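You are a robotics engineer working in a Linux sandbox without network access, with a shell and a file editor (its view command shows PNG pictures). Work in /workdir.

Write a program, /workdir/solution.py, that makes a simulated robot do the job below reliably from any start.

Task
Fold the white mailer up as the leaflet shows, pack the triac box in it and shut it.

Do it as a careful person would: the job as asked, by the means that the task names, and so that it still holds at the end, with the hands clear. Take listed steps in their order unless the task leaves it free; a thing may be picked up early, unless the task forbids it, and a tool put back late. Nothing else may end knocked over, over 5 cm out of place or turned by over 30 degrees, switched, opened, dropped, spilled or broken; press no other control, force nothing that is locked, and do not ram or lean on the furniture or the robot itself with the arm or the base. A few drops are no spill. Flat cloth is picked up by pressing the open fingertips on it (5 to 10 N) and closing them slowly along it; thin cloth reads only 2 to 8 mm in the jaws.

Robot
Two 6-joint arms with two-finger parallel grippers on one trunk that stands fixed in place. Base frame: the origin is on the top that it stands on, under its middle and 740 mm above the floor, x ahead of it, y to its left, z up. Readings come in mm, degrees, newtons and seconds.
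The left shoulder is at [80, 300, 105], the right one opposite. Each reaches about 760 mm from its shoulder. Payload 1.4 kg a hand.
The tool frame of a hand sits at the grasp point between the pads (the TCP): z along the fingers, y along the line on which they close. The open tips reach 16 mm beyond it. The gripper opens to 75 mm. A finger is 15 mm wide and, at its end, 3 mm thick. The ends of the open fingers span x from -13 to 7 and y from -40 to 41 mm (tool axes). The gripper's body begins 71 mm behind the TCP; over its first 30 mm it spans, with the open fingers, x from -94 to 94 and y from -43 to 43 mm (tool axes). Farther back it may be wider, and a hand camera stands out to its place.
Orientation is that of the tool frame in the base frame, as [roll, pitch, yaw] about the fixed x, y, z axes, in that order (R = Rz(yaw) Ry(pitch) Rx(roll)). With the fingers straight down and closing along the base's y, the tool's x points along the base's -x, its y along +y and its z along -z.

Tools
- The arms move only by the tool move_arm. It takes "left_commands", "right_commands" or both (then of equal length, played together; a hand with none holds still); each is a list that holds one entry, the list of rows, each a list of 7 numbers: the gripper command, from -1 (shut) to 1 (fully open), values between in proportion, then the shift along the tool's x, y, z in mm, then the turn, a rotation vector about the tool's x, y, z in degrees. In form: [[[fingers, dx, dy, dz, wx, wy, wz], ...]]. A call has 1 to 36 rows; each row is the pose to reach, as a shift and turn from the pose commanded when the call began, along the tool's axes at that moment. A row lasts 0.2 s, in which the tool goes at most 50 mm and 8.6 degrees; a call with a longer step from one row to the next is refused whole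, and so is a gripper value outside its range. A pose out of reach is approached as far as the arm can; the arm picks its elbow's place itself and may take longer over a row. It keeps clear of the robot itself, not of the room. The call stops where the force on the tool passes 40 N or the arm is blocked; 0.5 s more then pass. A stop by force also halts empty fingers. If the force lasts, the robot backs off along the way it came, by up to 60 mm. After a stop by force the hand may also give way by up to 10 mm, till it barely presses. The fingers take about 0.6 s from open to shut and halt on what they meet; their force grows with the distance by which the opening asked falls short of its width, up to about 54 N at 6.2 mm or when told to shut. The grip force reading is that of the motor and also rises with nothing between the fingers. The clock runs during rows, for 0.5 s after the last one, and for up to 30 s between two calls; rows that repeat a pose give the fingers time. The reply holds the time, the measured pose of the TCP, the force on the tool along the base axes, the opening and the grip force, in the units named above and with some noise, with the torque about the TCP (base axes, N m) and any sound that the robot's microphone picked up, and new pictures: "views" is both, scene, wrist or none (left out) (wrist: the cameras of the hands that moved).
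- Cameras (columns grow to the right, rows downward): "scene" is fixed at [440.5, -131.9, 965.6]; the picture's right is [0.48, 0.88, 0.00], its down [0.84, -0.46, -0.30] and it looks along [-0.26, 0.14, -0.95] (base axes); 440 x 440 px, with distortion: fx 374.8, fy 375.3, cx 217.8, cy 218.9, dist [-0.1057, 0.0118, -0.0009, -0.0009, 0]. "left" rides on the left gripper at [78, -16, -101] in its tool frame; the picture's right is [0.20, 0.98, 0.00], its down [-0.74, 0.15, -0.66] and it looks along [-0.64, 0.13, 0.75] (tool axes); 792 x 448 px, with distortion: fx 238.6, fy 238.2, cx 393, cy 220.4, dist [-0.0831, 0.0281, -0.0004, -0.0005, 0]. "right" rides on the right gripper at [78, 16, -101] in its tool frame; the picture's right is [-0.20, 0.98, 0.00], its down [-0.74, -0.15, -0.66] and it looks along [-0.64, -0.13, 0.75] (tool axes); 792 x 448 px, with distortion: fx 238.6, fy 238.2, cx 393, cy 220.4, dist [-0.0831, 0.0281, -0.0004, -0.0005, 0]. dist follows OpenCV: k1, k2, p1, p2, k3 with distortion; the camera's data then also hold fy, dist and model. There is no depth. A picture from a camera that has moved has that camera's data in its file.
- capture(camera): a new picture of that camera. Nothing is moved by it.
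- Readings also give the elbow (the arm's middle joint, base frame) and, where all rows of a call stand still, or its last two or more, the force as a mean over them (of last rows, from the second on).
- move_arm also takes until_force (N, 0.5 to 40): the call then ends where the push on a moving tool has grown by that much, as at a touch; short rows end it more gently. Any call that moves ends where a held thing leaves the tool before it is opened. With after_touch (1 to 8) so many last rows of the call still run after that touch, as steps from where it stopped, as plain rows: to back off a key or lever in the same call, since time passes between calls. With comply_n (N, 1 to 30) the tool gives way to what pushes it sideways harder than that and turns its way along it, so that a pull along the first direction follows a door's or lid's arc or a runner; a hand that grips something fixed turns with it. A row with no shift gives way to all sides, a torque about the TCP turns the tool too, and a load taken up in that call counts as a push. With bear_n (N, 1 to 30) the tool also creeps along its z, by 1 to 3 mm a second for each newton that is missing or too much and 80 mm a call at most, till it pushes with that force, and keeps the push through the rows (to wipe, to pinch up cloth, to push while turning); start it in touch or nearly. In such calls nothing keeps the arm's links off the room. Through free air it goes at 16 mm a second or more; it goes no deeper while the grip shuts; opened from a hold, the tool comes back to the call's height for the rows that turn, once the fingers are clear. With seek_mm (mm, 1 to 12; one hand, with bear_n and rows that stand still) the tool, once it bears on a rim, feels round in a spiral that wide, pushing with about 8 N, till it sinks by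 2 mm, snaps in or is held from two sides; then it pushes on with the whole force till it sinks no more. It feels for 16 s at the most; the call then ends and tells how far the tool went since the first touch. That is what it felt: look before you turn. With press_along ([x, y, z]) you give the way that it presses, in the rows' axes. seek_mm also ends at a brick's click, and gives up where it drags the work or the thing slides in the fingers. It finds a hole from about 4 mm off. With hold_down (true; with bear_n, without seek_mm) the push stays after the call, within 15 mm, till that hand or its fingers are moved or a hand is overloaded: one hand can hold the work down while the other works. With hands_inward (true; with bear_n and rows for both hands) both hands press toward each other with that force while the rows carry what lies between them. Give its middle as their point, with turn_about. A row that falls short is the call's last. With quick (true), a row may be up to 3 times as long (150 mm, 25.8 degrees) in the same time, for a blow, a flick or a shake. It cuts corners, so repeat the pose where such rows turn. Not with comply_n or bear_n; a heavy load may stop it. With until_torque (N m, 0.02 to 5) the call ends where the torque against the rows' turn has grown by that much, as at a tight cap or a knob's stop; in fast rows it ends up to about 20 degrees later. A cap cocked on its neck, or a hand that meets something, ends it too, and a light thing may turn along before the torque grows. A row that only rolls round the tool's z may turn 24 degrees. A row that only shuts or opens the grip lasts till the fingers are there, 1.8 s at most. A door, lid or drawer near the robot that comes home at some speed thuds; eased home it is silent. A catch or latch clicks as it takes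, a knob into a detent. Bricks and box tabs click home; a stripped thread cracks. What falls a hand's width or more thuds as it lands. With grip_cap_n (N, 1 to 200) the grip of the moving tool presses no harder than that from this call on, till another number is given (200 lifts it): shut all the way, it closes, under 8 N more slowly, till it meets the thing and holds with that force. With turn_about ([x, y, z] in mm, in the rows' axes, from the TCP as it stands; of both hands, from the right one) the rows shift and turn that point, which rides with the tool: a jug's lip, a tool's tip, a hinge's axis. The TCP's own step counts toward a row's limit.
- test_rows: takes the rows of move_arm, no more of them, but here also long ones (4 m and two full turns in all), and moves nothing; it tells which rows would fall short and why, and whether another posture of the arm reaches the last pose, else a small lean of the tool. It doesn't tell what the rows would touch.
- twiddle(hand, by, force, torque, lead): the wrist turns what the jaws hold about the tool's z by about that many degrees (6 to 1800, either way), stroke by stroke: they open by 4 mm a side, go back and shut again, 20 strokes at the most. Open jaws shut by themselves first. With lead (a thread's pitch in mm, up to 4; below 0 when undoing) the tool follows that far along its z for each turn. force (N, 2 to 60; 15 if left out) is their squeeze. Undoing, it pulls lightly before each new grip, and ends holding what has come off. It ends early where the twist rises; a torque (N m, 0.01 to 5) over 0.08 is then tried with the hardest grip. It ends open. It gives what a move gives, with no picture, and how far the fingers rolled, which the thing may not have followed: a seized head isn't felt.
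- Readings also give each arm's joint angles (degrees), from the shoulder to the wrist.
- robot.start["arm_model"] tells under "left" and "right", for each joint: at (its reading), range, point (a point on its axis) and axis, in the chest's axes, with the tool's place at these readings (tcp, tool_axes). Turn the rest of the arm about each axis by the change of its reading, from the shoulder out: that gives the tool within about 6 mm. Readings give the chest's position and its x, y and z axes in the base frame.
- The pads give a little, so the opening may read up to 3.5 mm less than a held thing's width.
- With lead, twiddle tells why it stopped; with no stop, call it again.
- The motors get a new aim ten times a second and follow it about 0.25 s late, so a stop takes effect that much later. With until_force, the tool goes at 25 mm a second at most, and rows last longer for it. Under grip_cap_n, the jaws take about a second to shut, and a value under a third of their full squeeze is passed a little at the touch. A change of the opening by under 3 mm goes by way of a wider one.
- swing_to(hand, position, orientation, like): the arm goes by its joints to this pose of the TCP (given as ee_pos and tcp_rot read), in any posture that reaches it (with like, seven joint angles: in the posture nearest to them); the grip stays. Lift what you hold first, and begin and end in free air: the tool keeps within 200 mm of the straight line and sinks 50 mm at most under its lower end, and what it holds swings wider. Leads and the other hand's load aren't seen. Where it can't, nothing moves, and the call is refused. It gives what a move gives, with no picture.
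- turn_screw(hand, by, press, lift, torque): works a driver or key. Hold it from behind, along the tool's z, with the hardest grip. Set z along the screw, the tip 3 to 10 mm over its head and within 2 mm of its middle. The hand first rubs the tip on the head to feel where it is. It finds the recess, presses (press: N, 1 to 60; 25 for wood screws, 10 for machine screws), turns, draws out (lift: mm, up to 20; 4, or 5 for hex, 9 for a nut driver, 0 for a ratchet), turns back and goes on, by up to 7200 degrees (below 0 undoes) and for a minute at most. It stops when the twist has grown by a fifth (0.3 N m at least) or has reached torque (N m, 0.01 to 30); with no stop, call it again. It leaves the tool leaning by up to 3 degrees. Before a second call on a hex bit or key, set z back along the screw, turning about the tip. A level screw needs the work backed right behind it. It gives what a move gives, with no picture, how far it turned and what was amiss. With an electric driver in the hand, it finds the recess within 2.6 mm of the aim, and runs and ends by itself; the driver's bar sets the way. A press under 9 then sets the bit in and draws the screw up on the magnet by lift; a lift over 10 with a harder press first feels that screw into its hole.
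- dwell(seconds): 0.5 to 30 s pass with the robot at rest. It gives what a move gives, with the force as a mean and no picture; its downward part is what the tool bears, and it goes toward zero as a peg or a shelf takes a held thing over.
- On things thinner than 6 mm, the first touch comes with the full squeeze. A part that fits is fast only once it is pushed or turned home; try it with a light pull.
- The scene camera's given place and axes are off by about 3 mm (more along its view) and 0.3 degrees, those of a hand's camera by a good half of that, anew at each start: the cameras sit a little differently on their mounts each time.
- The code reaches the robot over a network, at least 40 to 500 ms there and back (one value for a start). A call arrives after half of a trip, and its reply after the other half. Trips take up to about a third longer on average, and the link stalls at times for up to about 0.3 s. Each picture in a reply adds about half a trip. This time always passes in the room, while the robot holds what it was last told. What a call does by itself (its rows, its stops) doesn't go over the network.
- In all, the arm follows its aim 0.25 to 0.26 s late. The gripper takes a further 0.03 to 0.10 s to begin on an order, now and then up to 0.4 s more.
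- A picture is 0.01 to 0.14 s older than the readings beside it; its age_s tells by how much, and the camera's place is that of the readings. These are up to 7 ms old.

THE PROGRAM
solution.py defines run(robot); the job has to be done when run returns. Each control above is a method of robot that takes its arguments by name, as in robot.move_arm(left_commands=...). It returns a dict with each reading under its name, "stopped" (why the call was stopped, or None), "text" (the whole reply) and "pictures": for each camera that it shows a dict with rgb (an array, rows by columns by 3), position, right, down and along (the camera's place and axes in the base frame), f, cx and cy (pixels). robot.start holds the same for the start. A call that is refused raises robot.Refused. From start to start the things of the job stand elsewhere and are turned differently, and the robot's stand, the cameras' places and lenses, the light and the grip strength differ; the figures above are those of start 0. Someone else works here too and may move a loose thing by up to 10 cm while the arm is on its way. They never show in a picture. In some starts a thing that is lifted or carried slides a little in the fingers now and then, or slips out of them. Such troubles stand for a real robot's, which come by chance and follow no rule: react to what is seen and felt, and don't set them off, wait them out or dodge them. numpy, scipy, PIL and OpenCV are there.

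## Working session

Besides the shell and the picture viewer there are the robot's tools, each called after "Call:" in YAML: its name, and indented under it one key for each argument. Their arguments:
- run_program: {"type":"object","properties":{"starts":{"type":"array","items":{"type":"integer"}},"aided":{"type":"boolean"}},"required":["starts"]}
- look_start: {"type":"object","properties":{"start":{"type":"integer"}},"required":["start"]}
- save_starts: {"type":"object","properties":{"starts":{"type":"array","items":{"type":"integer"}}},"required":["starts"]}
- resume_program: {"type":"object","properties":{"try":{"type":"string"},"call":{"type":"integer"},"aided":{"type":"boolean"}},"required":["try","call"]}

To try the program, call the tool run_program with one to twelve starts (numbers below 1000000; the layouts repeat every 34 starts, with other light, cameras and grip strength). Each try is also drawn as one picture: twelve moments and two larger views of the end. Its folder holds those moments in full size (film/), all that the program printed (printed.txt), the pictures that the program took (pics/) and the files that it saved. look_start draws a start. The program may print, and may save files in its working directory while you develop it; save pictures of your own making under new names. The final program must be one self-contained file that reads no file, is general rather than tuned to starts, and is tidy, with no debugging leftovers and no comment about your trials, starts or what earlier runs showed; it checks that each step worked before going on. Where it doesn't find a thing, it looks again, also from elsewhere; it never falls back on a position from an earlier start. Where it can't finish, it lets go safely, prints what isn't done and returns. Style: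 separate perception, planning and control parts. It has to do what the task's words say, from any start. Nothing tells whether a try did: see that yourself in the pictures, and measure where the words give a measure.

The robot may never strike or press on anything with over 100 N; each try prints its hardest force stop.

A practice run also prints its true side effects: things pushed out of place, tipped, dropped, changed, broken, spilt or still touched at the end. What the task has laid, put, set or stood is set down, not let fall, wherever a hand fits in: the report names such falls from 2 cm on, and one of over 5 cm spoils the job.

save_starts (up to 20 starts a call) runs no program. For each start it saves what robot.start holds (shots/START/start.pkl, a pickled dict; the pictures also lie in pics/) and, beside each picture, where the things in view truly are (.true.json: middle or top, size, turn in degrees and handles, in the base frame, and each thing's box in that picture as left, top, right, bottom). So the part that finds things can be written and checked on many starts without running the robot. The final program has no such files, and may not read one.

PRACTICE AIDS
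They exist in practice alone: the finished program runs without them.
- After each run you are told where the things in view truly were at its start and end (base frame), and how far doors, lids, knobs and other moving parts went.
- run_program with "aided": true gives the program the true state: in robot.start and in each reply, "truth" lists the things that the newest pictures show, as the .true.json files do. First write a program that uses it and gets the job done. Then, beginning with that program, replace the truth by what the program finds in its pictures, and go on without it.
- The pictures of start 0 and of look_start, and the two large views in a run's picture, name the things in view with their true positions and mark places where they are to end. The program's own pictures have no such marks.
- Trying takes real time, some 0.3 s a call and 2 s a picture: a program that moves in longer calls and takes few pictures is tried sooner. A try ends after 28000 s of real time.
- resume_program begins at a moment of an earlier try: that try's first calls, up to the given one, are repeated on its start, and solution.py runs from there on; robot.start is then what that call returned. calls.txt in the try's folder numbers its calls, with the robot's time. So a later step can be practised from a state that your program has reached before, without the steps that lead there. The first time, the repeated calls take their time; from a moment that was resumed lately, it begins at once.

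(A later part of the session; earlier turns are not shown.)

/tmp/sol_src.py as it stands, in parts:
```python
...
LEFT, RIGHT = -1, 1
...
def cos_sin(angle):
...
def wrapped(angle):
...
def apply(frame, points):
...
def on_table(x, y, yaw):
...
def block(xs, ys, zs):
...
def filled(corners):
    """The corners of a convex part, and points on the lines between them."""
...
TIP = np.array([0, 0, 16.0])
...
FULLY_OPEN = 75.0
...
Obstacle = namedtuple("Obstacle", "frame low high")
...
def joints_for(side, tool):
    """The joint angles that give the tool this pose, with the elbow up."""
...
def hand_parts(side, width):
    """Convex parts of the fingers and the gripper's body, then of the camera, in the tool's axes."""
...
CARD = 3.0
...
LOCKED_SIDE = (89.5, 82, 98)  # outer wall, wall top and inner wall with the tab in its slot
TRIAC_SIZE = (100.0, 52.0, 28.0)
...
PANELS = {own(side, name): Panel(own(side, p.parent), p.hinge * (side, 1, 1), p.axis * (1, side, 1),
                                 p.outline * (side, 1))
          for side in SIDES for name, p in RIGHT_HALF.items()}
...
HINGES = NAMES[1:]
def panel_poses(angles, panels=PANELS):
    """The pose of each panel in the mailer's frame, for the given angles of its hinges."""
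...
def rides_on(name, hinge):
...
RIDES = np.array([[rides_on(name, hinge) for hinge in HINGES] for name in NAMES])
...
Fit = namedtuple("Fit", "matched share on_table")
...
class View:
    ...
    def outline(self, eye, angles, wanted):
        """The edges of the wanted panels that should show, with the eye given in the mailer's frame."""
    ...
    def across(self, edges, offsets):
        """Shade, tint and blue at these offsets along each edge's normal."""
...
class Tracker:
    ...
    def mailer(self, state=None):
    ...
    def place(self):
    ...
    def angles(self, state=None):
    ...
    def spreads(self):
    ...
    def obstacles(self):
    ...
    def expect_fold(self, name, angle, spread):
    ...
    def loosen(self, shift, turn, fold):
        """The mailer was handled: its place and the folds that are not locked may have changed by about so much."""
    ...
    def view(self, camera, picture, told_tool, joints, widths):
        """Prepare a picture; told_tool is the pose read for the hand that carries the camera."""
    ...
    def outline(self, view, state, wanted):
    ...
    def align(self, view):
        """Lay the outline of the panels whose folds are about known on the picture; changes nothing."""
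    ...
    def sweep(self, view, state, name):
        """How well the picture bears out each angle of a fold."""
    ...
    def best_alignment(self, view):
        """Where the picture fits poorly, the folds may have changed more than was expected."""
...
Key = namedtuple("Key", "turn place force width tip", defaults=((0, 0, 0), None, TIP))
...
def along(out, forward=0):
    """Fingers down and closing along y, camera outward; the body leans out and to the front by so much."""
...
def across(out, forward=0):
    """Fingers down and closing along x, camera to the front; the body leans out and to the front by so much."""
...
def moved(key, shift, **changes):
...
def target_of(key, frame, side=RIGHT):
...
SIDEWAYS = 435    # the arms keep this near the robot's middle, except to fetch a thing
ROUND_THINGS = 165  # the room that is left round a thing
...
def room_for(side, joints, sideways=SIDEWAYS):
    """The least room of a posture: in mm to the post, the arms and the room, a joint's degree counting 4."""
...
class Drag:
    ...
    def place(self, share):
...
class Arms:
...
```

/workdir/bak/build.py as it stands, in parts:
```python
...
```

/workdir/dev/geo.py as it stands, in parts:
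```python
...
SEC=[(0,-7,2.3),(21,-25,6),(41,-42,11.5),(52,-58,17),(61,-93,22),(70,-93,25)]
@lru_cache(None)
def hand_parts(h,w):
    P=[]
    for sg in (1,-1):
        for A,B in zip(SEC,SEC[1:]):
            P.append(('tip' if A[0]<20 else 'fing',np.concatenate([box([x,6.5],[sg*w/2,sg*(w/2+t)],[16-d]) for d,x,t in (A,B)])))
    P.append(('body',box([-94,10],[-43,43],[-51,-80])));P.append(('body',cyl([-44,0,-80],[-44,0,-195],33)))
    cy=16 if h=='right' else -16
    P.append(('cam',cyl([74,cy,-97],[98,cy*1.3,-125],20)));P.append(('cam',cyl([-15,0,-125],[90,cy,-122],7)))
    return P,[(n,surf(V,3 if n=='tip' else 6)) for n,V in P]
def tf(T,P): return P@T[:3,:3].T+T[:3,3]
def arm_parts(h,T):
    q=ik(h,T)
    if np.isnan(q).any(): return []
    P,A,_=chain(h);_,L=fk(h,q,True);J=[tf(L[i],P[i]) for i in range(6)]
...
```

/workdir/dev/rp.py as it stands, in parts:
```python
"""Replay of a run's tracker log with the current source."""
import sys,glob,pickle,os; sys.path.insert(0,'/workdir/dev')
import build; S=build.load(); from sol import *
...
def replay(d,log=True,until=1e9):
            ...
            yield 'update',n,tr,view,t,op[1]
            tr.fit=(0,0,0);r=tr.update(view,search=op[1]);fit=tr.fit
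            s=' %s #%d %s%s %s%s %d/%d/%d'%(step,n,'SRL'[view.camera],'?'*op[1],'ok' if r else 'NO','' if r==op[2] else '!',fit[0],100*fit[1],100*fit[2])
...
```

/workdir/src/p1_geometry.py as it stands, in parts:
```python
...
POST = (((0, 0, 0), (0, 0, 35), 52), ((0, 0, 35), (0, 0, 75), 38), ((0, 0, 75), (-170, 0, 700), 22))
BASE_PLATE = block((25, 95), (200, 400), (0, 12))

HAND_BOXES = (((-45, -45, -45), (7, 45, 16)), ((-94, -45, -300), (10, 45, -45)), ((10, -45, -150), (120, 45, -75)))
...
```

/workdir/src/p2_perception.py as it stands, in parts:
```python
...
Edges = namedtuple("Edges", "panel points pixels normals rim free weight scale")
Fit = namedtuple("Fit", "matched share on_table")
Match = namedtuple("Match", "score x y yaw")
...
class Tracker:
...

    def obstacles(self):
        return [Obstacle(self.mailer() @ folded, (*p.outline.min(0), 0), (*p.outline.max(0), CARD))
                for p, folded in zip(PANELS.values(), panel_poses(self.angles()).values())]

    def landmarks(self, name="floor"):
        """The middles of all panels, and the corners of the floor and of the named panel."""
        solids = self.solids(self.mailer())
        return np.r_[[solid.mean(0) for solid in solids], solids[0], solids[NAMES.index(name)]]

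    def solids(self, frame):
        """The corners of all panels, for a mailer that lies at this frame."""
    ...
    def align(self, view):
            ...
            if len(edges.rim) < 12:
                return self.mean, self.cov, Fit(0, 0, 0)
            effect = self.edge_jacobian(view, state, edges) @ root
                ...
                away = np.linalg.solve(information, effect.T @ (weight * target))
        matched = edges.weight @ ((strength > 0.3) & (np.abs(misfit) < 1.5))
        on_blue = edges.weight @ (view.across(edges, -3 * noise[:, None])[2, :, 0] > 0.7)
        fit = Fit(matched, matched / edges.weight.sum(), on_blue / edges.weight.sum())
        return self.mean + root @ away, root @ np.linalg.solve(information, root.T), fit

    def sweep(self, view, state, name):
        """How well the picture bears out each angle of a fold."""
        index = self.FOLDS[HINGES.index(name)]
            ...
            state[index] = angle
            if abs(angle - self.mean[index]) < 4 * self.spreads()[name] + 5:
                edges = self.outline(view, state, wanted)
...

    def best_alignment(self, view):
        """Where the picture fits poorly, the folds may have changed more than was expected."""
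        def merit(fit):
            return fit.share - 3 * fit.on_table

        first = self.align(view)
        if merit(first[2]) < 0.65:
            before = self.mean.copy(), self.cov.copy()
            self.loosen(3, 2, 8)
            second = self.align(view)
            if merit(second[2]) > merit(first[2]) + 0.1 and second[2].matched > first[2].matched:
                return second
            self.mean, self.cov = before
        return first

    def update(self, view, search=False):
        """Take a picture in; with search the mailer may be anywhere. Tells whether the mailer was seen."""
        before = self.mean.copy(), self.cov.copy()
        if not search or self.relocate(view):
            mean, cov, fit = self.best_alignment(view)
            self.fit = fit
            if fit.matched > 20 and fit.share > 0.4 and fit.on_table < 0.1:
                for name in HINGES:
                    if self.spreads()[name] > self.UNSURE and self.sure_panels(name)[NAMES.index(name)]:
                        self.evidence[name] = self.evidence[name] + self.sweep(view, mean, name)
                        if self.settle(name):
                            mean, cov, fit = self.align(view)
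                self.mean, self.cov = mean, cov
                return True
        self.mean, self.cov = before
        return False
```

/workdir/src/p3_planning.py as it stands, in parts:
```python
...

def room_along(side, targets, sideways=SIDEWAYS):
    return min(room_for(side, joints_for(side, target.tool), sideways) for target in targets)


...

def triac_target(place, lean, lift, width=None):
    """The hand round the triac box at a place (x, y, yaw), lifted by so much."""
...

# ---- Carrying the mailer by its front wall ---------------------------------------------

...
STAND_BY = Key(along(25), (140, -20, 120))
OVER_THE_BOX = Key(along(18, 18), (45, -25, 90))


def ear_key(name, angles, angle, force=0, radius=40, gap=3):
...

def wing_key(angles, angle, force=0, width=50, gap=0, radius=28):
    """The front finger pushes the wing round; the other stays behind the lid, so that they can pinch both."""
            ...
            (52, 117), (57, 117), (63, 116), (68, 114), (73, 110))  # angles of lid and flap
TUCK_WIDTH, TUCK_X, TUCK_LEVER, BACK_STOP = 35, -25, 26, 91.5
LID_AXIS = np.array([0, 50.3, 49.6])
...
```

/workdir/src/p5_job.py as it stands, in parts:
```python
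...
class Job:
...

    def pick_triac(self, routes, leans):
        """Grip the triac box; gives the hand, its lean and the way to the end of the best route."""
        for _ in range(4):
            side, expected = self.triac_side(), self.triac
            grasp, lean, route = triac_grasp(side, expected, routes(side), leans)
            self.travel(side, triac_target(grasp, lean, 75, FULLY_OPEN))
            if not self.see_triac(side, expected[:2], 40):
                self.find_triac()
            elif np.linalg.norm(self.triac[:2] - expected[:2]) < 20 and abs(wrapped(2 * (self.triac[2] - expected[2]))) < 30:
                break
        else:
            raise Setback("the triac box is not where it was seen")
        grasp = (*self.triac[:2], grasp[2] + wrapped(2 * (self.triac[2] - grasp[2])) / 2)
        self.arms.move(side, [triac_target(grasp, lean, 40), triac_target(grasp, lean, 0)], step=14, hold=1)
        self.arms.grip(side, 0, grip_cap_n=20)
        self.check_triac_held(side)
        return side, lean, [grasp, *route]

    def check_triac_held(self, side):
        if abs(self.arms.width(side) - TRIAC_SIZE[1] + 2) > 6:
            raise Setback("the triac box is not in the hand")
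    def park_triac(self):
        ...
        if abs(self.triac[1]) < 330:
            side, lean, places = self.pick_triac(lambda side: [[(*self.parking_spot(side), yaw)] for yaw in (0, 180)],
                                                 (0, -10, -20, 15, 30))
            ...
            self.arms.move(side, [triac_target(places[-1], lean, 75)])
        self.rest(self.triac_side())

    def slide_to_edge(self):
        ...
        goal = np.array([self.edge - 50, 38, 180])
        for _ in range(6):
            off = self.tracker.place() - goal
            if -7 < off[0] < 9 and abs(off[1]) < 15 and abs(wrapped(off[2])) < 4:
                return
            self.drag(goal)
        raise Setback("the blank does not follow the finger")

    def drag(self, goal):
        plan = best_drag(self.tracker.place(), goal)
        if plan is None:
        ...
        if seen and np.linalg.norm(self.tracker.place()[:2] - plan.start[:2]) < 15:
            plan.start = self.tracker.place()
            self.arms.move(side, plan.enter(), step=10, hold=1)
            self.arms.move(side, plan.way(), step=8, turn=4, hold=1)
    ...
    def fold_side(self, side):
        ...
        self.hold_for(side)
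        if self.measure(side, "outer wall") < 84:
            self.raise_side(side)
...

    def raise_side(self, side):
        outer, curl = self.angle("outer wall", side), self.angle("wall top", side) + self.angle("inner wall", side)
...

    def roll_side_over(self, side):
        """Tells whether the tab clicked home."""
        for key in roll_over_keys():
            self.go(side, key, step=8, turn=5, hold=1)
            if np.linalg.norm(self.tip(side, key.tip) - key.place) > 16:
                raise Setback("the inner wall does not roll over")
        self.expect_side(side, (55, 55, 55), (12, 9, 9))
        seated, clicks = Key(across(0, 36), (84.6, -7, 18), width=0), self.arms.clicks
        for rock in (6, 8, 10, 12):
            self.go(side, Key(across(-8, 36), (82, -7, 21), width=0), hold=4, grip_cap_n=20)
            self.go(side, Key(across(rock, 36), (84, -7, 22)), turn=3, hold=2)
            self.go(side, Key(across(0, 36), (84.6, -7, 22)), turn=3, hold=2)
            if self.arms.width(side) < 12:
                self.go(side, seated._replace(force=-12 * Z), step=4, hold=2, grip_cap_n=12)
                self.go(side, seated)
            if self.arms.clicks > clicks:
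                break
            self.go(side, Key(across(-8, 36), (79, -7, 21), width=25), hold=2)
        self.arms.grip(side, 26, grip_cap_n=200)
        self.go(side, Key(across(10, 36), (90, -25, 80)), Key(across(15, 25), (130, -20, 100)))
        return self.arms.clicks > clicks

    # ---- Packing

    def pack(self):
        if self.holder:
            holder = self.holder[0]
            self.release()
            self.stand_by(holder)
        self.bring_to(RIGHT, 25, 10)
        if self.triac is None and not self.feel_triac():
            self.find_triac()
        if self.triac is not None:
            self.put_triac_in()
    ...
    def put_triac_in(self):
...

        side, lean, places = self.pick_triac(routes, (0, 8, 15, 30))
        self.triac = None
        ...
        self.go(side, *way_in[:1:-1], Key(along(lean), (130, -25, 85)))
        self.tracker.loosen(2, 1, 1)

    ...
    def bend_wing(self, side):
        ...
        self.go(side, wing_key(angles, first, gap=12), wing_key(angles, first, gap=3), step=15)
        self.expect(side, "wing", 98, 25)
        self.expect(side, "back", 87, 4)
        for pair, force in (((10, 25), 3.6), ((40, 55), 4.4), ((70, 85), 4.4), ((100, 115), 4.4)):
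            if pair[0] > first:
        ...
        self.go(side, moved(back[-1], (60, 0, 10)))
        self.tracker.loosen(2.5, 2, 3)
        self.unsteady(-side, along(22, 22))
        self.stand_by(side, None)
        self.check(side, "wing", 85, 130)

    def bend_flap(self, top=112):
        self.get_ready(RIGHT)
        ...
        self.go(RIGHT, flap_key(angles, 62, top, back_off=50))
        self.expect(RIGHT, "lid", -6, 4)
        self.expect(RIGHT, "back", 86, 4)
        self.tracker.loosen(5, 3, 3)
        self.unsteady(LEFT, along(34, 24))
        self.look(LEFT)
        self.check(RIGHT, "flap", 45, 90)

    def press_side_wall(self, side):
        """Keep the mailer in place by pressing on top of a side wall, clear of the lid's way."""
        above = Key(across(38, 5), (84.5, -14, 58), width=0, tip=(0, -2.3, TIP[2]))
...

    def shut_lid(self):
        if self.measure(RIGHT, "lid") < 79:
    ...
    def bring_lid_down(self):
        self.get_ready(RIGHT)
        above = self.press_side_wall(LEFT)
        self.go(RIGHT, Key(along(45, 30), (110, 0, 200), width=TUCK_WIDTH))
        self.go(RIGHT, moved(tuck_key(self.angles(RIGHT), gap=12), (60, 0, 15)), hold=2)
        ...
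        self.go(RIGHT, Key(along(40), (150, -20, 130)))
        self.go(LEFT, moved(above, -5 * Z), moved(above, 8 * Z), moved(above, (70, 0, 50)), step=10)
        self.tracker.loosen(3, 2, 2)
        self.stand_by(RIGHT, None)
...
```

```bash
cd /workdir; export OMP_NUM_THREADS=1; cat > /tmp/e1.py <<'E'
import sys;sys.path.insert(0,'/workdir/dev');from ed import *
sub(P2,'Fit = namedtuple("Fit", "matched share on_table")','Fit = namedtuple("Fit", "matched share on_table doubtful")')
sub(P2,'return self.mean, self.cov, Fit(0, 0, 0)','return self.mean, self.cov, Fit(0, 0, 0, [])')
cut(P2,'        matched = edges.weight @ ((strength','        return self.mean + root @ away, root','''        matched = edges.weight * ((strength > 0.3) & (np.abs(misfit) < 1.5))
        on_blue = edges.weight @ (view.across(edges, -3 * noise[:, None])[2, :, 0] > 0.7)
        hits, due = np.array([matched, edges.weight]) @ RIDES[edges.panel]
        doubtful = [name for name, poor in zip(HINGES, due - hits > np.maximum(10, 0.45 * due)) if poor]
        fit = Fit(matched.sum(), matched.sum() / edges.weight.sum(), on_blue / edges.weight.sum(), doubtful)
''')
sub(P2,'''    def sweep(self, view, state, name):
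        """How well the picture bears out each angle of a fold."""''','''    def sweep(self, view, state, name, reach):
        """How well the picture bears out each angle of a fold within reach of the expected one."""''')
sub(P2,'if abs(angle - self.mean[index]) < 4 * self.spreads()[name] + 5:','if abs(angle - self.mean[index]) < reach + 5:')
sub(P2,'self.evidence[name] + self.sweep(view, mean, name)','self.evidence[name] + self.sweep(view, mean, name, 4 * self.spreads()[name])')
cut(P2,'    def best_alignment','    def update','''    def best_alignment(self, view):
        """Where the picture fits poorly, folds may have changed more than was expected: try other angles."""
        def merit(fit):
            return fit.share - 3 * fit.on_table

        best = self.align(view)
        for name in [None] * int(merit(best[2]) < 0.65) + best[2].doubtful:
            before = self.mean.copy(), self.cov.copy()
            if name is None:
                self.loosen(3, 2, 8)
            elif name not in best[2].doubtful or not self.rethink(view, best[0], name):
                continue
            other = self.align(view)
            if merit(other[2]) > merit(best[2]) + 0.05 + 0.05 * (name is None) and other[2].matched > best[2].matched:
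                best = other
            else:
                self.mean, self.cov = before
        return best

    def rethink(self, view, state, name):
        """Take on another angle for a fold that is not locked if the picture is much for it; tells whether it is."""
        angle = self.angles(state)[name]
        if self.spreads()[name] < 1e-3:
            return False
        scores = np.where(np.abs(self.ANGLES - angle) < 25, self.sweep(view, state, name, 25), 0)
        if scores.max() < np.interp(angle, self.ANGLES, scores) + 5:
            return False
        self.loosen(1, 1, 3)
        self.expect_fold(name, self.ANGLES[scores.argmax()], 3)
        return True

''')
E
python /tmp/e1.py; sed -i 's/(0,0,0);r=tr.update/(0,0,0,[]);r=tr.update/' dev/rp.py; time python dev/t_track.py "051_start[346]*" "050_start[149]*" 050_start22
```

```text
050_start13 n93 no0 mean0.82 big8 13s rw#409-435:-12(8)
050_start22 n96 no0 mean0.87 big2 14s lfe#143-146:+11(2)
050_start4 n93 no0 mean0.92 big19 15s rw#202-219:+28(5) L#416-459:-11(8) lt#446-459:-8(3) li#446-459:+9(3)
050_start9 n98 no0 mean0.89 big6 16s B#69-69:+7(1) lfe#121-130:-9(4) rw#224-224:+8(1)
051_start34 n10 no0 mean0.01 big0 1s 
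051_start35 n96 no6 mean0.73 big0 19s 
051_start36 n82 no0 mean1.08 big3 12s lbe#91-116:+11(3)
051_start42 n79 no0 mean0.57 big0 13s 
051_start44 n84 no2 mean0.93 big0 13s 
051_start46 n89 no0 mean1.63 big20 15s rw#211-351:+24(5) lw#254-257:+10(2) rt#311-360:+8(11) ri#311-311:-7(1) L#460-460:-8(1)
051_start49 n81 no0 mean0.80 big0 12s 
051_start60 n44 no0 mean0.86 big1 7s B#66-66:+9(1)
051_start62 n76 no1 mean1.64 big17 13s lfe#112-115:+12(2) L#204-206:-8(2) rw#204-206:+18(2) lw#229-291:+17(10) B#362-362:+10(1)
real	1m26.605s
user	2m39.097s
sys	0m1.105s
```

```bash
cd /workdir; export OMP_NUM_THREADS=1; python dev/rp.py 50 start4 "[416,425,446,459]" 1 | tail -12; cp v/o.png v/o1.png;  python dev/rp.py 50 start13 "[409,411,420,435]" 1 | tail -12; python - <<'E'
import cv2,numpy as np
a,b=cv2.imread('/workdir/v/o1.png'),cv2.imread('/workdir/v/o.png');print(a.shape,b.shape)
E
```

```text
 13 #386 L ok 259/85/1 e-3,-2,-2
 13 #392 R ok 72/68/0 e-4,-2,-2
 13 #414 R ok 72/82/0 e-4,-1,-2 L-4
 13 #416 R ok 153/81/1 e-5,-1,-2 L-7
 13 #427 L ok 139/78/2 e-3,-2,-2 L-9
 13 #431 R ok 146/81/1 e-4,-2,-2 L-9
 13 #435 R ok 71/71/0 e-4,-2,-2 B+5 L-10
 13 #437 L ok 77/79/0 e-5,-2,-2 B+5 L-10
 13 #440 L ok 181/85/1 e-5,-2,-2 L-11
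 13 #446 R ok 90/58/0 e-5,-2,-2 L-11 lt-7 li+8
 13 #457 R ok 71/81/0 e-5,-2,-2 L-4 lt-8 li+9
 13 #459 R ok 155/82/1 e-6,-2,-2 L-7 lt-8 li+9
 11 #390 R ok 110/85/0 e-5,-5,-1
 11 #403 R ok 125/93/0 e-5,-5,-1
 11 #405 R ok 110/73/0 e-4,-5,-1
 11 #407 R ok 159/68/0 e-4,-5,-1
 11 #409 R ok 189/74/1 e-3,-5,-1 rw-12
 12 #412 R ok 117/74/0 e-4,-5,-1 rw-12
 12 #414 L ok 124/83/0 e-5,-4,-1 rw-12
 12 #419 R ok 87/67/0 e-4,-5,-1 rw-12
 12 #428 L ok 136/81/0 e-4,-4,-2 rw-12
 12 #431 R ok 148/74/0 e-3,-4,-2 rw-12
 13 #433 R ok 121/72/0 e-4,-4,-2 rw-10
 13 #435 L ok 148/89/0 e-4,-4,-2 rw-10
(896, 1584, 3) (448, 1584, 3)
```

View /workdir/v/o1.png

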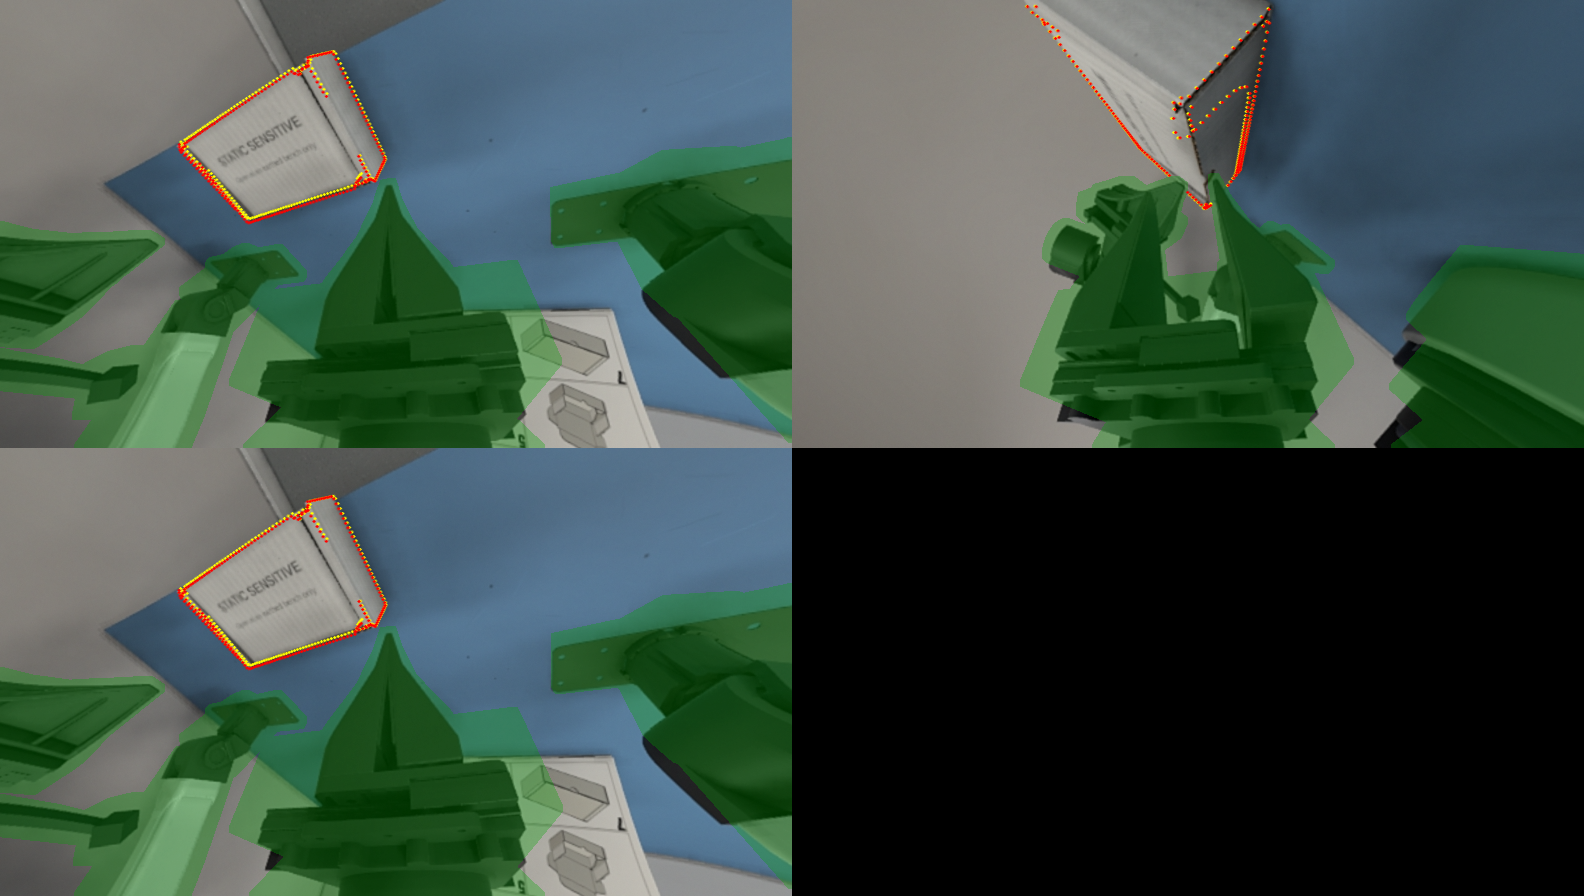

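```bash
cd /workdir; export OMP_NUM_THREADS=1; cat > /tmp/e2.py <<'E'
import sys;sys.path.insert(0,'/workdir/dev');from ed import *
sub(P2,'''        for name in [None] * int(merit(best[2]) < 0.65) + best[2].doubtful:
''','''        for name in [None] * int(merit(best[2]) < 0.65) + ["back", "lid"]:
''')
sub(P2,'''        """Take on another angle for a fold that is not locked if the picture is much for it; tells whether it is."""
        angle = self.angles(state)[name]
        if self.spreads()[name] < 1e-3:
            return False
''','''        """Take on another angle for a fold if the picture is much for it; tells whether it is."""
        angle = self.angles(state)[name]
''')
cut(P2,'    def obstacles(self):','    def landmarks','''    def obstacles(self):
        """The panels as boxes; those of the lid also as they stand when the back wall sways."""
        angles, found = self.angles(), []
        for sway in (0, -7, 5) if angles["back"] > 30 else (0,):
            poses = panel_poses({**angles, "back": angles["back"] + sway})
            found += [Obstacle(self.mailer() @ poses[name], (*p.outline.min(0), 0), (*p.outline.max(0), CARD))
                      for name, p in PANELS.items() if not sway or rides_on(name, "lid")]
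        return found

''')
# mount
sub(P1,'BASE_PLATE = block((25, 95), (200, 400), (0, 12))','''BASE_PLATE = block((25, 95), (200, 400), (0, 12))
BASE_ZONE = ((15, 190, 0), (100, 410, 55))  # the robot keeps its hand out of this space round the arm's foot''')
sub(P3,'''def room_along(side, targets, sideways=SIDEWAYS):
    return min(room_for(side, joints_for(side, target.tool), sideways) for target in targets)
''','''@lru_cache
def finger_points(width):
    return np.concatenate([filled(part) for part in hand_parts(RIGHT, width)[0][:-2]])


def room_at_foot(side, target):
    points = apply(target.tool, finger_points(target.width or TRIAC_SIZE[1])) * (1, -side, 1)
    return 2 * np.linalg.norm(points - np.clip(points, *BASE_ZONE), axis=1).min()


def room_along(side, targets, sideways=SIDEWAYS):
    return min(min(room_for(side, joints_for(side, target.tool), sideways), room_at_foot(side, target))
               for target in targets)
''')
cut(P3,'def triac_target','# ---- Carrying the mailer','''Grasp = namedtuple("Grasp", "lean offset opening")  # offset: how far along the box from its middle


def triac_key(grasp, place, force=(0, 0, 0), width=None):
    return Key(along(grasp.lean), place + grasp.offset * X, force, width)


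def triac_target(place, grasp, lift, width=None):
    """The hand round the triac box at a place (x, y, yaw), lifted by so much."""
    return target_of(triac_key(grasp, (9 + lift) * Z, width=width), on_table(*place))


def triac_way(side, places, grasp):
    """Low over the table from place to place, in arcs round the arm's base."""
    base = np.array([60, -300 * side])
    polar = []
    for x, y, yaw in places:
        bearing = np.degrees(np.arctan2(y - base[1], x - base[0]))
        polar.append((np.linalg.norm((x, y) - base), bearing, wrapped(yaw - bearing - 180)))
    way = np.concatenate([np.linspace(start, end, 6) for start, end in zip(polar, polar[1:])])
    return [triac_target((*(base + radius * np.array(cos_sin(bearing))), roll + bearing + 180), grasp, 9)
            for radius, bearing, roll in way]


def triac_plan(side, place, routes, leans):
    """The grasp and the places to pass, with the most room for picking the triac box up and carrying it."""
    sideways = max(SIDEWAYS, abs(place[1]) + ROUND_THINGS)

    def merit(choice):
        grasp, places = choice
        ways = [triac_target(places[0], grasp, lift, grasp.opening) for lift in (75, 0)], triac_way(side, places, grasp)
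        return sum(min(room_along(side, way, sideways), 30) for way in ways) - abs(grasp.lean) / 3 - abs(grasp.offset) / 5

    grips = [(0, FULLY_OPEN)]
    if room_at_foot(side, triac_target(place, Grasp(0, 0, 0), 0, FULLY_OPEN)) < 60:
        grips += [(offset, 65) for offset in (-32, -20, 20, 32)]
    return max(((Grasp(lean, *grip), [(place[0], place[1], place[2] + flip), *route])
                for flip in (0, 180) for lean in leans for grip in grips for route in routes), key=merit)


''')
cut(P5,'    def pick_triac','    def check_triac_held','''    def pick_triac(self, routes, leans):
        """Grip the triac box; gives the hand, its grasp and the places along the best route."""
        for _ in range(4):
            side, expected = self.triac_side(), self.triac
            grasp, places = triac_plan(side, expected, routes(side), leans)
            self.travel(side, triac_target(places[0], grasp, 75, grasp.opening))
            if not self.see_triac(side, expected[:2], 40):
                self.find_triac()
            elif np.linalg.norm(self.triac[:2] - expected[:2]) < 20 and abs(wrapped(2 * (self.triac[2] - expected[2]))) < 30:
                break
        else:
            raise Setback("the triac box is not where it was seen")
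        places[0] = (*self.triac[:2], places[0][2] + wrapped(2 * (self.triac[2] - places[0][2])) / 2)
        with suppress(OutOfReach):
            self.arms.move(side, [triac_target(places[0], grasp, lift) for lift in (40, 0)], step=14, hold=1)
        self.arms.grip(side, 0, grip_cap_n=20)
        self.check_triac_held(side)
        return side, grasp, places

''')
cut(P5,'            side, lean, places = self.pick_triac(lambda','        self.rest(self.triac_side())','''            side, grasp, places = self.pick_triac(lambda side: [[(*self.parking_spot(side), yaw)] for yaw in (0, 180)],
                                                  (0, -10, -20, 15, 30))
            self.arms.move(side, triac_way(side, places, grasp) + [triac_target(places[-1], grasp, -1)], hold=1, carrying=True)
            self.check_triac_held(side)
            self.arms.grip(side, FULLY_OPEN, grip_cap_n=200)
            self.triac = np.array(places[-1])
            self.arms.move(side, [triac_target(places[-1], grasp, 75)])
''')
cut(P5,'        side, lean, places = self.pick_triac(routes, (0, 8','        self.tracker.loosen(2, 1, 1)','''        side, grasp, places = self.pick_triac(routes, (0, 8, 15, 30))
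        self.triac = None
        self.arms.move(side, triac_way(side, places, grasp), carrying=True)
        self.check_triac_held(side)
        way_in = [triac_key(grasp, place) for place in ((200, -30, 18), (185, -28, 74), (0, -20, 74), (0, -10, 58))]
        seated = triac_key(grasp, (0, -6, 12))
        self.go(side, *way_in, carrying=True)
        self.go(side, seated._replace(force=-3 * Z), step=12, hold=2, carrying=True)
        self.check_triac_held(side)
        if np.linalg.norm(self.tip(side) - seated.place) > 9:
            self.go(side, *way_in[::-1], moved(way_in[0], -10 * Z), hold=1, carrying=True)
            raise Setback("the triac box does not go in")
        self.go(side, seated._replace(width=61), hold=3, grip_cap_n=200)
        self.go(side, *way_in[:1:-1], Key(seated.turn, (130, -25, 85)))
''')
# priors
sub(P5,'''        self.expect(side, "wing", 98, 25)
        self.expect(side, "back", 87, 4)
''','''        self.expect(side, "wing", 98, 25)
''')
sub(P5,'''        self.tracker.loosen(2.5, 2, 3)
        self.unsteady(-side, along(22, 22))
        self.stand_by(side, None)
''','''        self.tracker.loosen(2.5, 2, 3)
        self.expect(side, "back", BACK_SLACK, 2)
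        self.unsteady(-side, along(22, 22))
        self.look(-side)
        self.stand_by(side, None)
''')
sub(P5,'''        self.expect(RIGHT, "lid", -6, 4)
        self.expect(RIGHT, "back", 86, 4)
        self.tracker.loosen(5, 3, 3)
''','''        self.tracker.loosen(5, 3, 3)
        self.expect(RIGHT, "lid", -4, 3)
        self.expect(RIGHT, "back", BACK_SLACK, 2)
''')
sub(P3,'TUCK_WIDTH, TUCK_X, TUCK_LEVER, BACK_STOP = 35, -25, 26, 91.5','''TUCK_WIDTH, TUCK_X, TUCK_LEVER = 35, -25, 26
BACK_SLACK, BACK_STOP = 83, 91.5  # the back wall has play between these angles once the sides are locked''')
E
python /tmp/e2.py; ./o 51 start46 12 | tail -n +12 | head -50
```

```text
9#306  @241,34,-89 t0 F87
10#323  B82 L0 lw101
11#351  rt75 B82 ri104 rw101 L-1
12#375 
 #377 R ok 73/55/0 d0 e4,-4,-1 rt+7 ri-6 rw-10
 #379 L ok 74/57/0 d0 e4,-3,-1 rt+7 ri-6 rw-10
 stea#380 L 25,-7,43 e0,1,1 F1,-1,0 w0
 stea#381 L 35,-11,34 e10,-3,1 F3,-3,23 w0
 bend#382 R 139,50,172 e-1,0,2 F-1,-1,0 w50
 bend#383 R 78,49,205 e-1,0,1 F0,-1,0 w50
 #384 R NO 41/37/6 e4,-3,-1 B+9 rt+7 ri-6 rw-10
 #384 R? NO 0/0/0 e4,-3,-1 B+9 rt+7 ri-6 rw-10
 bend#385 R 45,49,179 e0,0,5 F0,0,0 w50
Setback at 'bend the tuck flap': the flap is not in the hand
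 let_#389 L 42,-10,78 e0,1,-3 F0,-1,-2 w14
 let_#394 R 79,46,204 e-1,2,-2 F1,-1,-3 w14
 #397 L ok 240/76/0 d2 e6,-3,-1 T+5 rt+7 ri-6
 #401 R ok 179/79/0 d2 e5,-3,-1 T+5 rt+7 ri-6
 #405 R ok 100/65/0 d1 e4,-3,-1 T+5 rt+7 ri-6
 #407 L ok 116/76/0 d1 e5,-3,-1 T+5 rt+7 ri-6
 stea#408 L 25,-7,43 e0,1,1 F-2,2,2 w0
 stea#409 L 35,-10,35 e10,-2,2 F4,-4,24 w0
 bend#410 R 139,51,173 e-1,1,3 F-2,-1,-1 w50
 bend#411 R 78,84,203 e-1,1,1 F1,-1,-1 w50
 #412 R ok 92/69/0 d0 e5,-3,-1 rt+7 ri-6
 bend#413 R 44,79,175 e-1,0,3 F0,3,1 w50
 bend#415 R 42,74,141 e-3,-5,2 F7,-8,6 w2 L-13 T104 @245,35,-87 t0
 bend#417 R 44,67,161 e-1,-1,-1 F4,-1,0 w1 L-5 T60
 bend#418 R 44,68,162 e-1,-1,0 F0,-1,-2 w24
 bend#419 R 80,47,188 e-2,2,3 F-1,0,-1 w24
 unst#420 L 141,-18,120 e1,2,0 F0,-2,-1 w0
 #421 L ok 124/78/0 d1 e6,-2,-1 rt+7 ri-6
 #424 R ok 142/70/0 d1 e6,-2,-1 rt+7 ri-6
13#424  B92 L91 T88
The mailer is folded, packed and shut.
end #462 09:28 err 10,-4,-1,-21,14,20 -5,-3,-2,-3,6,-8
```

```bash
cd /workdir; export OMP_NUM_THREADS=1; cat > /tmp/e3.py <<'E'
import sys;sys.path.insert(0,'/workdir/dev');from ed import *
cut(P5,'        if self.measure(side, "outer wall") < 84:','    def raise_side','''        clicks = self.arms.clicks
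        if self.measure(side, "outer wall") < 84:
            self.raise_side(side)
            self.roll_side_over(side)
            self.tracker.loosen(2, 1.5, 2)
            self.expect_side(side, *((LOCKED_SIDE, (4, 1, 1)) if self.arms.clicks > clicks else ((70, 65, 70), (15, 9, 9))))
            self.stand_by(side)
            self.check(side, "outer wall", 84, 98)
        self.expect_side(side, LOCKED_SIDE, (0, 0, 0))
        for ear in ("front ear", "back ear"):
            self.expect(side, ear, LOCKED_SIDE[0], 0)
        if self.arms.clicks == clicks:
            self.press_side_wall(side)
            self.leave_side_wall(side)

''')
cut(P5,'    def roll_side_over','    # ---- Packing','''    def roll_side_over(self, side):
        """Roll the inner wall in, then pinch both walls, rock them to free the tab and press till it clicks."""
        for key in roll_over_keys():
            self.go(side, key, step=8, turn=5, hold=1)
            if np.linalg.norm(self.tip(side, key.tip) - key.place) > 16:
                raise Setback("the inner wall does not roll over")
        self.expect_side(side, (55, 55, 55), (12, 9, 9))
        clicks = self.arms.clicks
        for rock, press in ((6, 16), (8, 16), (10, 18), (12, 20)):
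            self.go(side, pinch_key(-8, 82, 21), hold=4, grip_cap_n=20)
            self.go(side, pinch_key(rock, 84, 22), turn=3, hold=2)
            self.go(side, pinch_key(0, 84.6, 22), turn=3, hold=2)
            if self.arms.width(side) < 12 and self.arms.clicks == clicks:
                self.go(side, pinch_key(0, 84.6, 18, press), pinch_key(-5, 84.6, 18, press), step=4, turn=3, hold=2, grip_cap_n=12)
                self.go(side, pinch_key(-5, 84.6, 18))
            if self.arms.clicks > clicks:
                break
            self.go(side, pinch_key(-8, 79, 21, width=25), hold=2)
        self.arms.grip(side, 26, grip_cap_n=200)
        self.go(side, Key(across(10, 36), (90, -25, 80)), Key(across(15, 25), (130, -20, 100)))

    def press_side_wall(self, side):
        """Press on top of a side wall, clear of the lid's way."""
        self.stand_by(side)
        self.approach(side, moved(OVER_THE_WALL, (20, -6, 27)))
        self.go(side, OVER_THE_WALL, hold=1)
        for force in (4, 16):
            self.go(side, moved(OVER_THE_WALL, -7 * Z, force=force * np.array([-0.2, 0, -1])), step=8, hold=1)

    def leave_side_wall(self, side):
        self.go(side, *(moved(OVER_THE_WALL, shift) for shift in (-5 * Z, 8 * Z, (70, 0, 50))), step=10)

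''')
cut(P5,'''    def press_side_wall(self, side):
        """Keep the mailer''','    def shut_lid','')
sub(P5,'        above = self.press_side_wall(LEFT)\n','        self.press_side_wall(LEFT)\n')
sub(P5,'        self.go(LEFT, moved(above, -5 * Z), moved(above, 8 * Z), moved(above, (70, 0, 50)), step=10)\n','        self.leave_side_wall(LEFT)\n')
sub(P3,'OVER_THE_BOX = Key(along(18, 18), (45, -25, 90))\n','OVER_THE_BOX = Key(along(18, 18), (45, -25, 90))\nOVER_THE_WALL = Key(across(38, 5), (84.5, -14, 58), width=0, tip=(0, -2.3, TIP[2]))\n')
sub(P3,'def wing_key(','''def pinch_key(lean, x, z, press=0, width=0):
    """The jaws astride the doubled side wall."""
    return Key(across(lean, 36), (x, -7, z), -press * Z, width)


def wing_key(''')
E
python /tmp/e3.py; sed -i 's/fit=getattr(self,.fit.,(0,0,0));self.fit=(0,0,0)/fit=getattr(self,"fit",(0,0,0));self.fit=(0,0,0)/' dev/harness.py; ./o 51 start35 - 2 | sed -n 3,30p; ./o 51 start44 - 2 | sed -n 3,30p; (W=1 python dev/dry2.py "range(0,34,2)" "range(3)" > /tmp/d0.txt 2>&1 & W=1 python dev/dry2.py "range(1,34,2)" "range(3)" > /tmp/d1.txt 2>&1; wait); sort -n /tmp/d0.txt /tmp/d1.txt | cut -c1-220
```

```text
0#0  @215,161,55 t0
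1#19  edge 345.0
2#26 
 #28 R ok 137/95/0 d4 e3,-1,0
 #34 R NO 32/13/8 e71,-108,109
 #34 R? NO 54/24/33 e71,-108,109
 #35 S? ok 68/96/0 e3,-1,0
 #38 R ok 138/94/0 d2 e3,-1,0
 #44 R NO 33/13/6 e63,-95,107
 #44 R? NO 58/27/25 e63,-95,107
 #45 S? ok 66/95/0 e3,-1,0
 #48 R ok 139/94/0 d1 e2,-1,0
 #54 R NO 42/17/1 e53,-82,104
 #54 R? NO 60/28/23 e53,-82,104
 #55 S? ok 67/95/0 e2,-1,0
 #58 R ok 142/94/0 d0 e2,-1,0
 #64 R ok 234/95/0 d4 e3,-4,-1
 #67 L ok 146/83/0 d2 e1,-3,0
 #72 L ok 239/94/0 d1 e4,-2,-1
3#73  L1 lw2 lbe-12 rbe-12 B87
4#113  @294,40,-179 t0 rfe-28 F91 lfe-26
5#147  F89 @257,-54,-90 t0 lfe92 rbe-11 lbe89 L3 B87 lw1
6#193  ro2 @257,-57,-91 t5 B86 F90 L1 lo90 lfe90 lbe90 lt78 li102
7#246  @252,29,-90 t0 li101 rfe92 rbe90 B92 L1 rw1
8#296  @249,35,-89 t3 F90 ro89 rfe89 rbe89 !#323 heard: click rt81 ri98
9#333  F88 B90
10#350  B86 L0 lw101
11#376  B84 L0 rw101
0#0  @151,47,124 t0
1#20  edge 345.0
2#32 
 #34 L ok 132/95/0 d3 e1,-1,-1
 #40 L NO 13/5/17 e130,-8,55
 #40 L? ok 201/95/0 d27 e3,-1,0
 #43 L ok 130/94/0 d3 e2,-1,-1
 #49 L NO 12/4/14 e113,-4,53
 #49 L? ok 207/95/0 d14 e2,-1,-1
 #52 L ok 173/94/0 d2 e3,-2,-1
 #58 L ok 239/95/0 d4 e3,-3,-1
3#59  L1 lw2 B90 lbe-18 rbe-18
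4#99  rfe-29 F91 lfe-26
5#133  F90 @253,-53,-90 t0 lfe92 lbe89 L3 B90 lw1
6#179  L1 ro2 @252,-58,-91 t4 F90 B88 lfe90 lo90 !#204 heard: click lt81 li100
7#211  @253,34,-90 t0 rfe92 rbe90
8#255  @251,37,-89 t3 ro89 rfe89 !#287 heard: click ri105 rt76
9#297  @253,34,-89 t0 F88 L-1 ri103
10#314  B83 L0 lw102
11#340  li98 B82 rw102 L0
12#364  @259,35,-89 t0 L-3 T59
13#385  lbe91 B92 L91 T88
The mailer is folded, packed and shut.
end #421 09:27 err -1,0,-1,-5,-12,-33 -4,-3,0,4,10,10
0 calls 97 rows 580 
1 calls 84 rows 544 2 drag r.J4 2@-9,-247,45
2 calls 84 rows 521 2 drag r.J4 3@39,-182,45
3 calls 97 rows 543 
4 calls 63 rows 465 1 park_triac l.J4 4@-492,-106,84
5 calls 63 rows 479 
6 calls 49 rows 398 
7 calls 63 rows 480 
8 calls 50 rows 426 
9 calls 50 rows 413 
10 calls 50 rows 452 
11 calls 49 rows 397 
12 calls 98 rows 616 1 park_triac l.J4 4@-511,-120,84
13 calls 97 rows 617 
14 calls 97 rows 582 1 park_triac l.J4 4@-447,-109,84; 2 drag r.J4 4@107,-178,45
15 calls 99 rows 620 1 ~pick_tria l.post 18@-229,70,84; 1 pick_triac l.post 17@-229,70,72; 1 park_triac l.post 18@-229,70,18; 1 park_triac l.cam 80@-431,-133,18; 2 drag r.J4 4@109,-207,45
16 calls 49 rows 402 
17 calls 62 rows 490 1 park_triac l.J4 4@-495,-73,84
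18 calls 64 rows 512 1 park_triac l.wall -1@-520,-24,84
19 calls 97 rows 609 
20 calls 98 rows 593 1 park_triac l.J4 4@-388,138,84; 2 drag r.J4 4@150,-113,45
21 calls 63 rows 475 1 park_triac l.J4 4@-318,-284,84
22 calls 97 rows 617 
23 calls 63 rows 512 1 park_triac l.J4 4@-429,-235,84; 2 drag l.post 15@-124,0,7; 2 drag l.cpost 5@-124,0,7
24 calls 85 rows 543 
25 calls 63 rows 441 1 park_triac l.cam 98@-421,-61,18
26 calls 63 rows 469 1 ~pick_tria l.wall -8@-290,24,84; 1 pick_triac l.wall -7@-290,24,72; 1 park_triac l.cam 99@-435,-190,18
27 calls 63 rows 479 1 park_triac l.J4 4@-399,-54,84
28 calls 50 rows 434 
29 calls 84 rows 556 
30 calls 63 rows 487 2 drag l.post 18@-212,7,6
31 calls 62 rows 433 1 park_triac r.J4 4@413,-112,84
32 calls 62 rows 451 1 park_triac l.J4 4@-465,-156,84
33 calls 97 rows 571 1 park_triac l.J4 4@-357,28,84
```

```bash
cd /workdir; ./o 51 start35 2 | sed -n 5,30p | grep -v '^ #'; ./o 51 start44 2 | sed -n 5,30p | grep -v '^ #'; for d in runs/050_* runs/051_*; do echo $d $(awk '/^2 /{p=1} /^3 /{p=0} p' $d/out.txt | grep -cE "^   drag") $(awk '/^2 /{p=1} /^3 /{p=0} p' $d/out.txt | grep -E "^   drag" | awk 'NR%3==1{print $2,$3,$4}' | tr '\n' '|'); done
```

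```text
2#26 
 drag#29 R -83,-3,3 e3,-3,1 F3,1,3 w74
 drag#31 R -22,-208,-3 e2,1,-4 F-1,1,0 w74 @224,146,59 t0
 drag#32 R -23,-208,43 e1,1,3 F-5,1,-2 w74
 drag#39 R -84,-3,2 e2,-3,0 F5,0,5 w74
 drag#41 R -27,-189,-2 e1,2,-3 F-1,0,0 w74 @232,133,61 t0
 drag#42 R -26,-191,42 e2,1,2 F-2,1,-1 w74
 drag#49 R -83,0,2 e2,0,0 F2,0,4 w75
 drag#51 R -27,-174,-3 e2,3,-4 F1,-1,0 w75 @242,120,64 t0
 drag#52 R -27,-175,41 e2,1,1 F2,0,1 w75
 drag#59 R -88,-1,0 e-3,-1,-2 F3,0,2 w74 @240,113,63 t0
 drag#61 R -44,-163,-1 e4,-1,-2 F5,-1,1 w74 @295,48,157 t0
 drag#62 R -47,-163,42 e0,0,2 F-2,1,0 w74
2#32 
 drag#35 L 91,2,3 e5,2,1 F-1,0,1 w74
 drag#37 L 126,-183,-8 e-3,0,-9 F-2,0,0 w74 @165,46,125 t0
 drag#38 L 127,-184,36 e-2,-1,-4 F0,0,-1 w74
 drag#44 L 86,0,3 e0,0,1 F-2,-1,2 w75 @167,43,125 t0
 drag#46 L 123,-168,-7 e-2,0,-8 F1,-1,0 w75 @182,42,127 t0
 drag#47 L 123,-170,36 e-2,-2,-4 F1,0,-2 w75
 drag#53 L 88,0,3 e2,0,1 F-3,0,3 w74 @185,37,126 t0
 drag#55 L 111,-153,-6 e-5,1,-7 F0,0,1 w74 @291,38,-178 t2
 drag#56 L 114,-153,34 e-2,0,-6 F-1,1,-2 w74
3#59  L1 lw2 B90 lbe-18 rbe-18
4#99  rfe-29 F91 lfe-26
5#133  F90 @253,-53,-90 t0 lfe92 lbe89 L3 B90 lw1
6#179  L1 ro2 @252,-58,-91 t4 F90 B88 lfe90 lo90 !#204 heard: click lt81 li100
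7#211  @253,34,-90 t0 rfe92 rbe90
8#255  @251,37,-89 t3 ro89 rfe89 !#287 heard: click ri105 rt76
9#297  @253,34,-89 t0 F88 L-1 ri103
10#314  B83 L0 lw102
runs/050_start13 6 L -85,-1,1 e1,-1,-1|L -86,1,1 e0,1,-1|
runs/050_start22 6 L -88,-1,1 e-2,-1,-1|L -87,0,2 e-1,0,0|
runs/050_start27 3 R 92,-3,2 e6,-3,0|
runs/050_start33 3 R 88,-2,1 e2,-2,-1|
runs/050_start37 3 L -86,0,0 e0,0,-2|
runs/050_start4 3 R 87,-1,2 e1,-1,0|
runs/050_start6 3 L 75,1,5 e-11,1,3|
runs/050_start9 3 R 87,-1,2 e2,-1,0|
runs/051_start34 0
runs/051_start35 15 R -83,-3,3 e3,-3,1|R -84,-3,2 e2,-3,0|R -83,0,2 e2,0,0|R -88,-1,0 e-3,-1,-2|L 99,4,-2 e13,4,-4|
runs/051_start36 6 R -90,-1,2 e-4,-1,0|L 97,4,-2 e11,4,-4|
runs/051_start42 3 L 95,2,2 e9,2,0|
runs/051_start44 9 L 91,2,3 e5,2,1|L 86,0,3 e0,0,1|L 88,0,3 e2,0,1|
runs/051_start46 6 L -85,-3,0 e1,-3,-2|L 96,3,1 e10,3,-1|
runs/051_start49 6 R -91,0,2 e-5,0,0|L 98,3,-1 e12,3,-3|
runs/051_start54 1 R -81,0,15 e5,0,13|
runs/051_start55 3 R -87,-1,2 e-1,-1,0|
runs/051_start59 3 L -86,2,2 e-1,2,0|
runs/051_start60 3 L -86,2,0 e0,2,-2|
runs/051_start62 3 R -85,-3,1 e0,-3,-1|
```

```bash
cd /workdir; export OMP_NUM_THREADS=1; cat > /tmp/e4.py <<'E'
import sys;sys.path.insert(0,'/workdir/dev');from ed import *
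sub(P5,'''        for _ in range(6):
            off = self.tracker.place() - goal
            if -7''','''        for miss in ((0, 0), (0, 0), (2, 2), (-2, -2), (2, -2), (-2, 2), (0, 0)):
            off = self.tracker.place() - goal
            if -7''')
sub(P5,'            self.drag(goal)\n','            self.drag(goal, miss)\n')
sub(P5,'''    def drag(self, goal):
''','''    def drag(self, goal, miss):
        """Drag the blank toward the goal; the finger aims beside the slot by the miss that is allowed for."""
''')
sub(P5,'            plan.start = self.tracker.place()\n','            plan.start = self.tracker.place() + (*miss, 0)\n')
E
python /tmp/e4.py; W=1 python dev/dry2.py "[0,11]" | cut -c1-700; ./mk tries=3
```

```text
0 calls 681 rows 5733 4 push_wall_ l.cmotor 6@24,70,29; 4 push_wall_ l.hands 13@24,70,29; 4 crease_wal l.hands 11@20,70,25; 4 crease_wal l.cmotor 11@22,70,28; 6 roll_side_ l.motor 15@82,-7,21; 6 roll_side_ l.cmotor 24@82,-7,21; 7 ~fold_ear r.cam 98@137,-74,58; 8 roll_side_ r.motor 18@82,-7,21; 8 roll_side_ r.cmotor 18@80,-7,24; 9 pick_triac l.cam 82@320,-25,9; 9 put_triac_ l.cam 83@320,-25,18; 12 bend_flap r.hands 11@45,78,140
11 calls 637 rows 5386 4 push_wall_ l.cmotor 7@24,70,29; 4 push_wall_ l.hands 13@24,70,29; 4 crease_wal l.hands 11@20,70,25; 4 crease_wal l.cmotor 10@22,70,28; 5 move_holde r.ccam 95@40,-52,26; 6 move_holde r.ccam 95@40,-52,26; 6 roll_side_ l.motor 13@82,-7,21; 6 roll_side_ l.cmotor 20@82,-7,21; 7 ~fold_ear r.cam 95@146,-78,38; 7 fold_ear r.cam 96@143,-78,31; 8 roll_side_ r.motor 15@82,-7,21; 8 roll_side_ r.cmotor 15@82,-7,21; 9 NOWAY 418,-174,84; 9 put_triac_ l.cam 79@338,-26,18; 12 steady l.ccam 99@25,-8,33; 12 bend_flap r.hands 11@45,78,140; 13 ~press_sid l.cam 93@125,-27,96
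```

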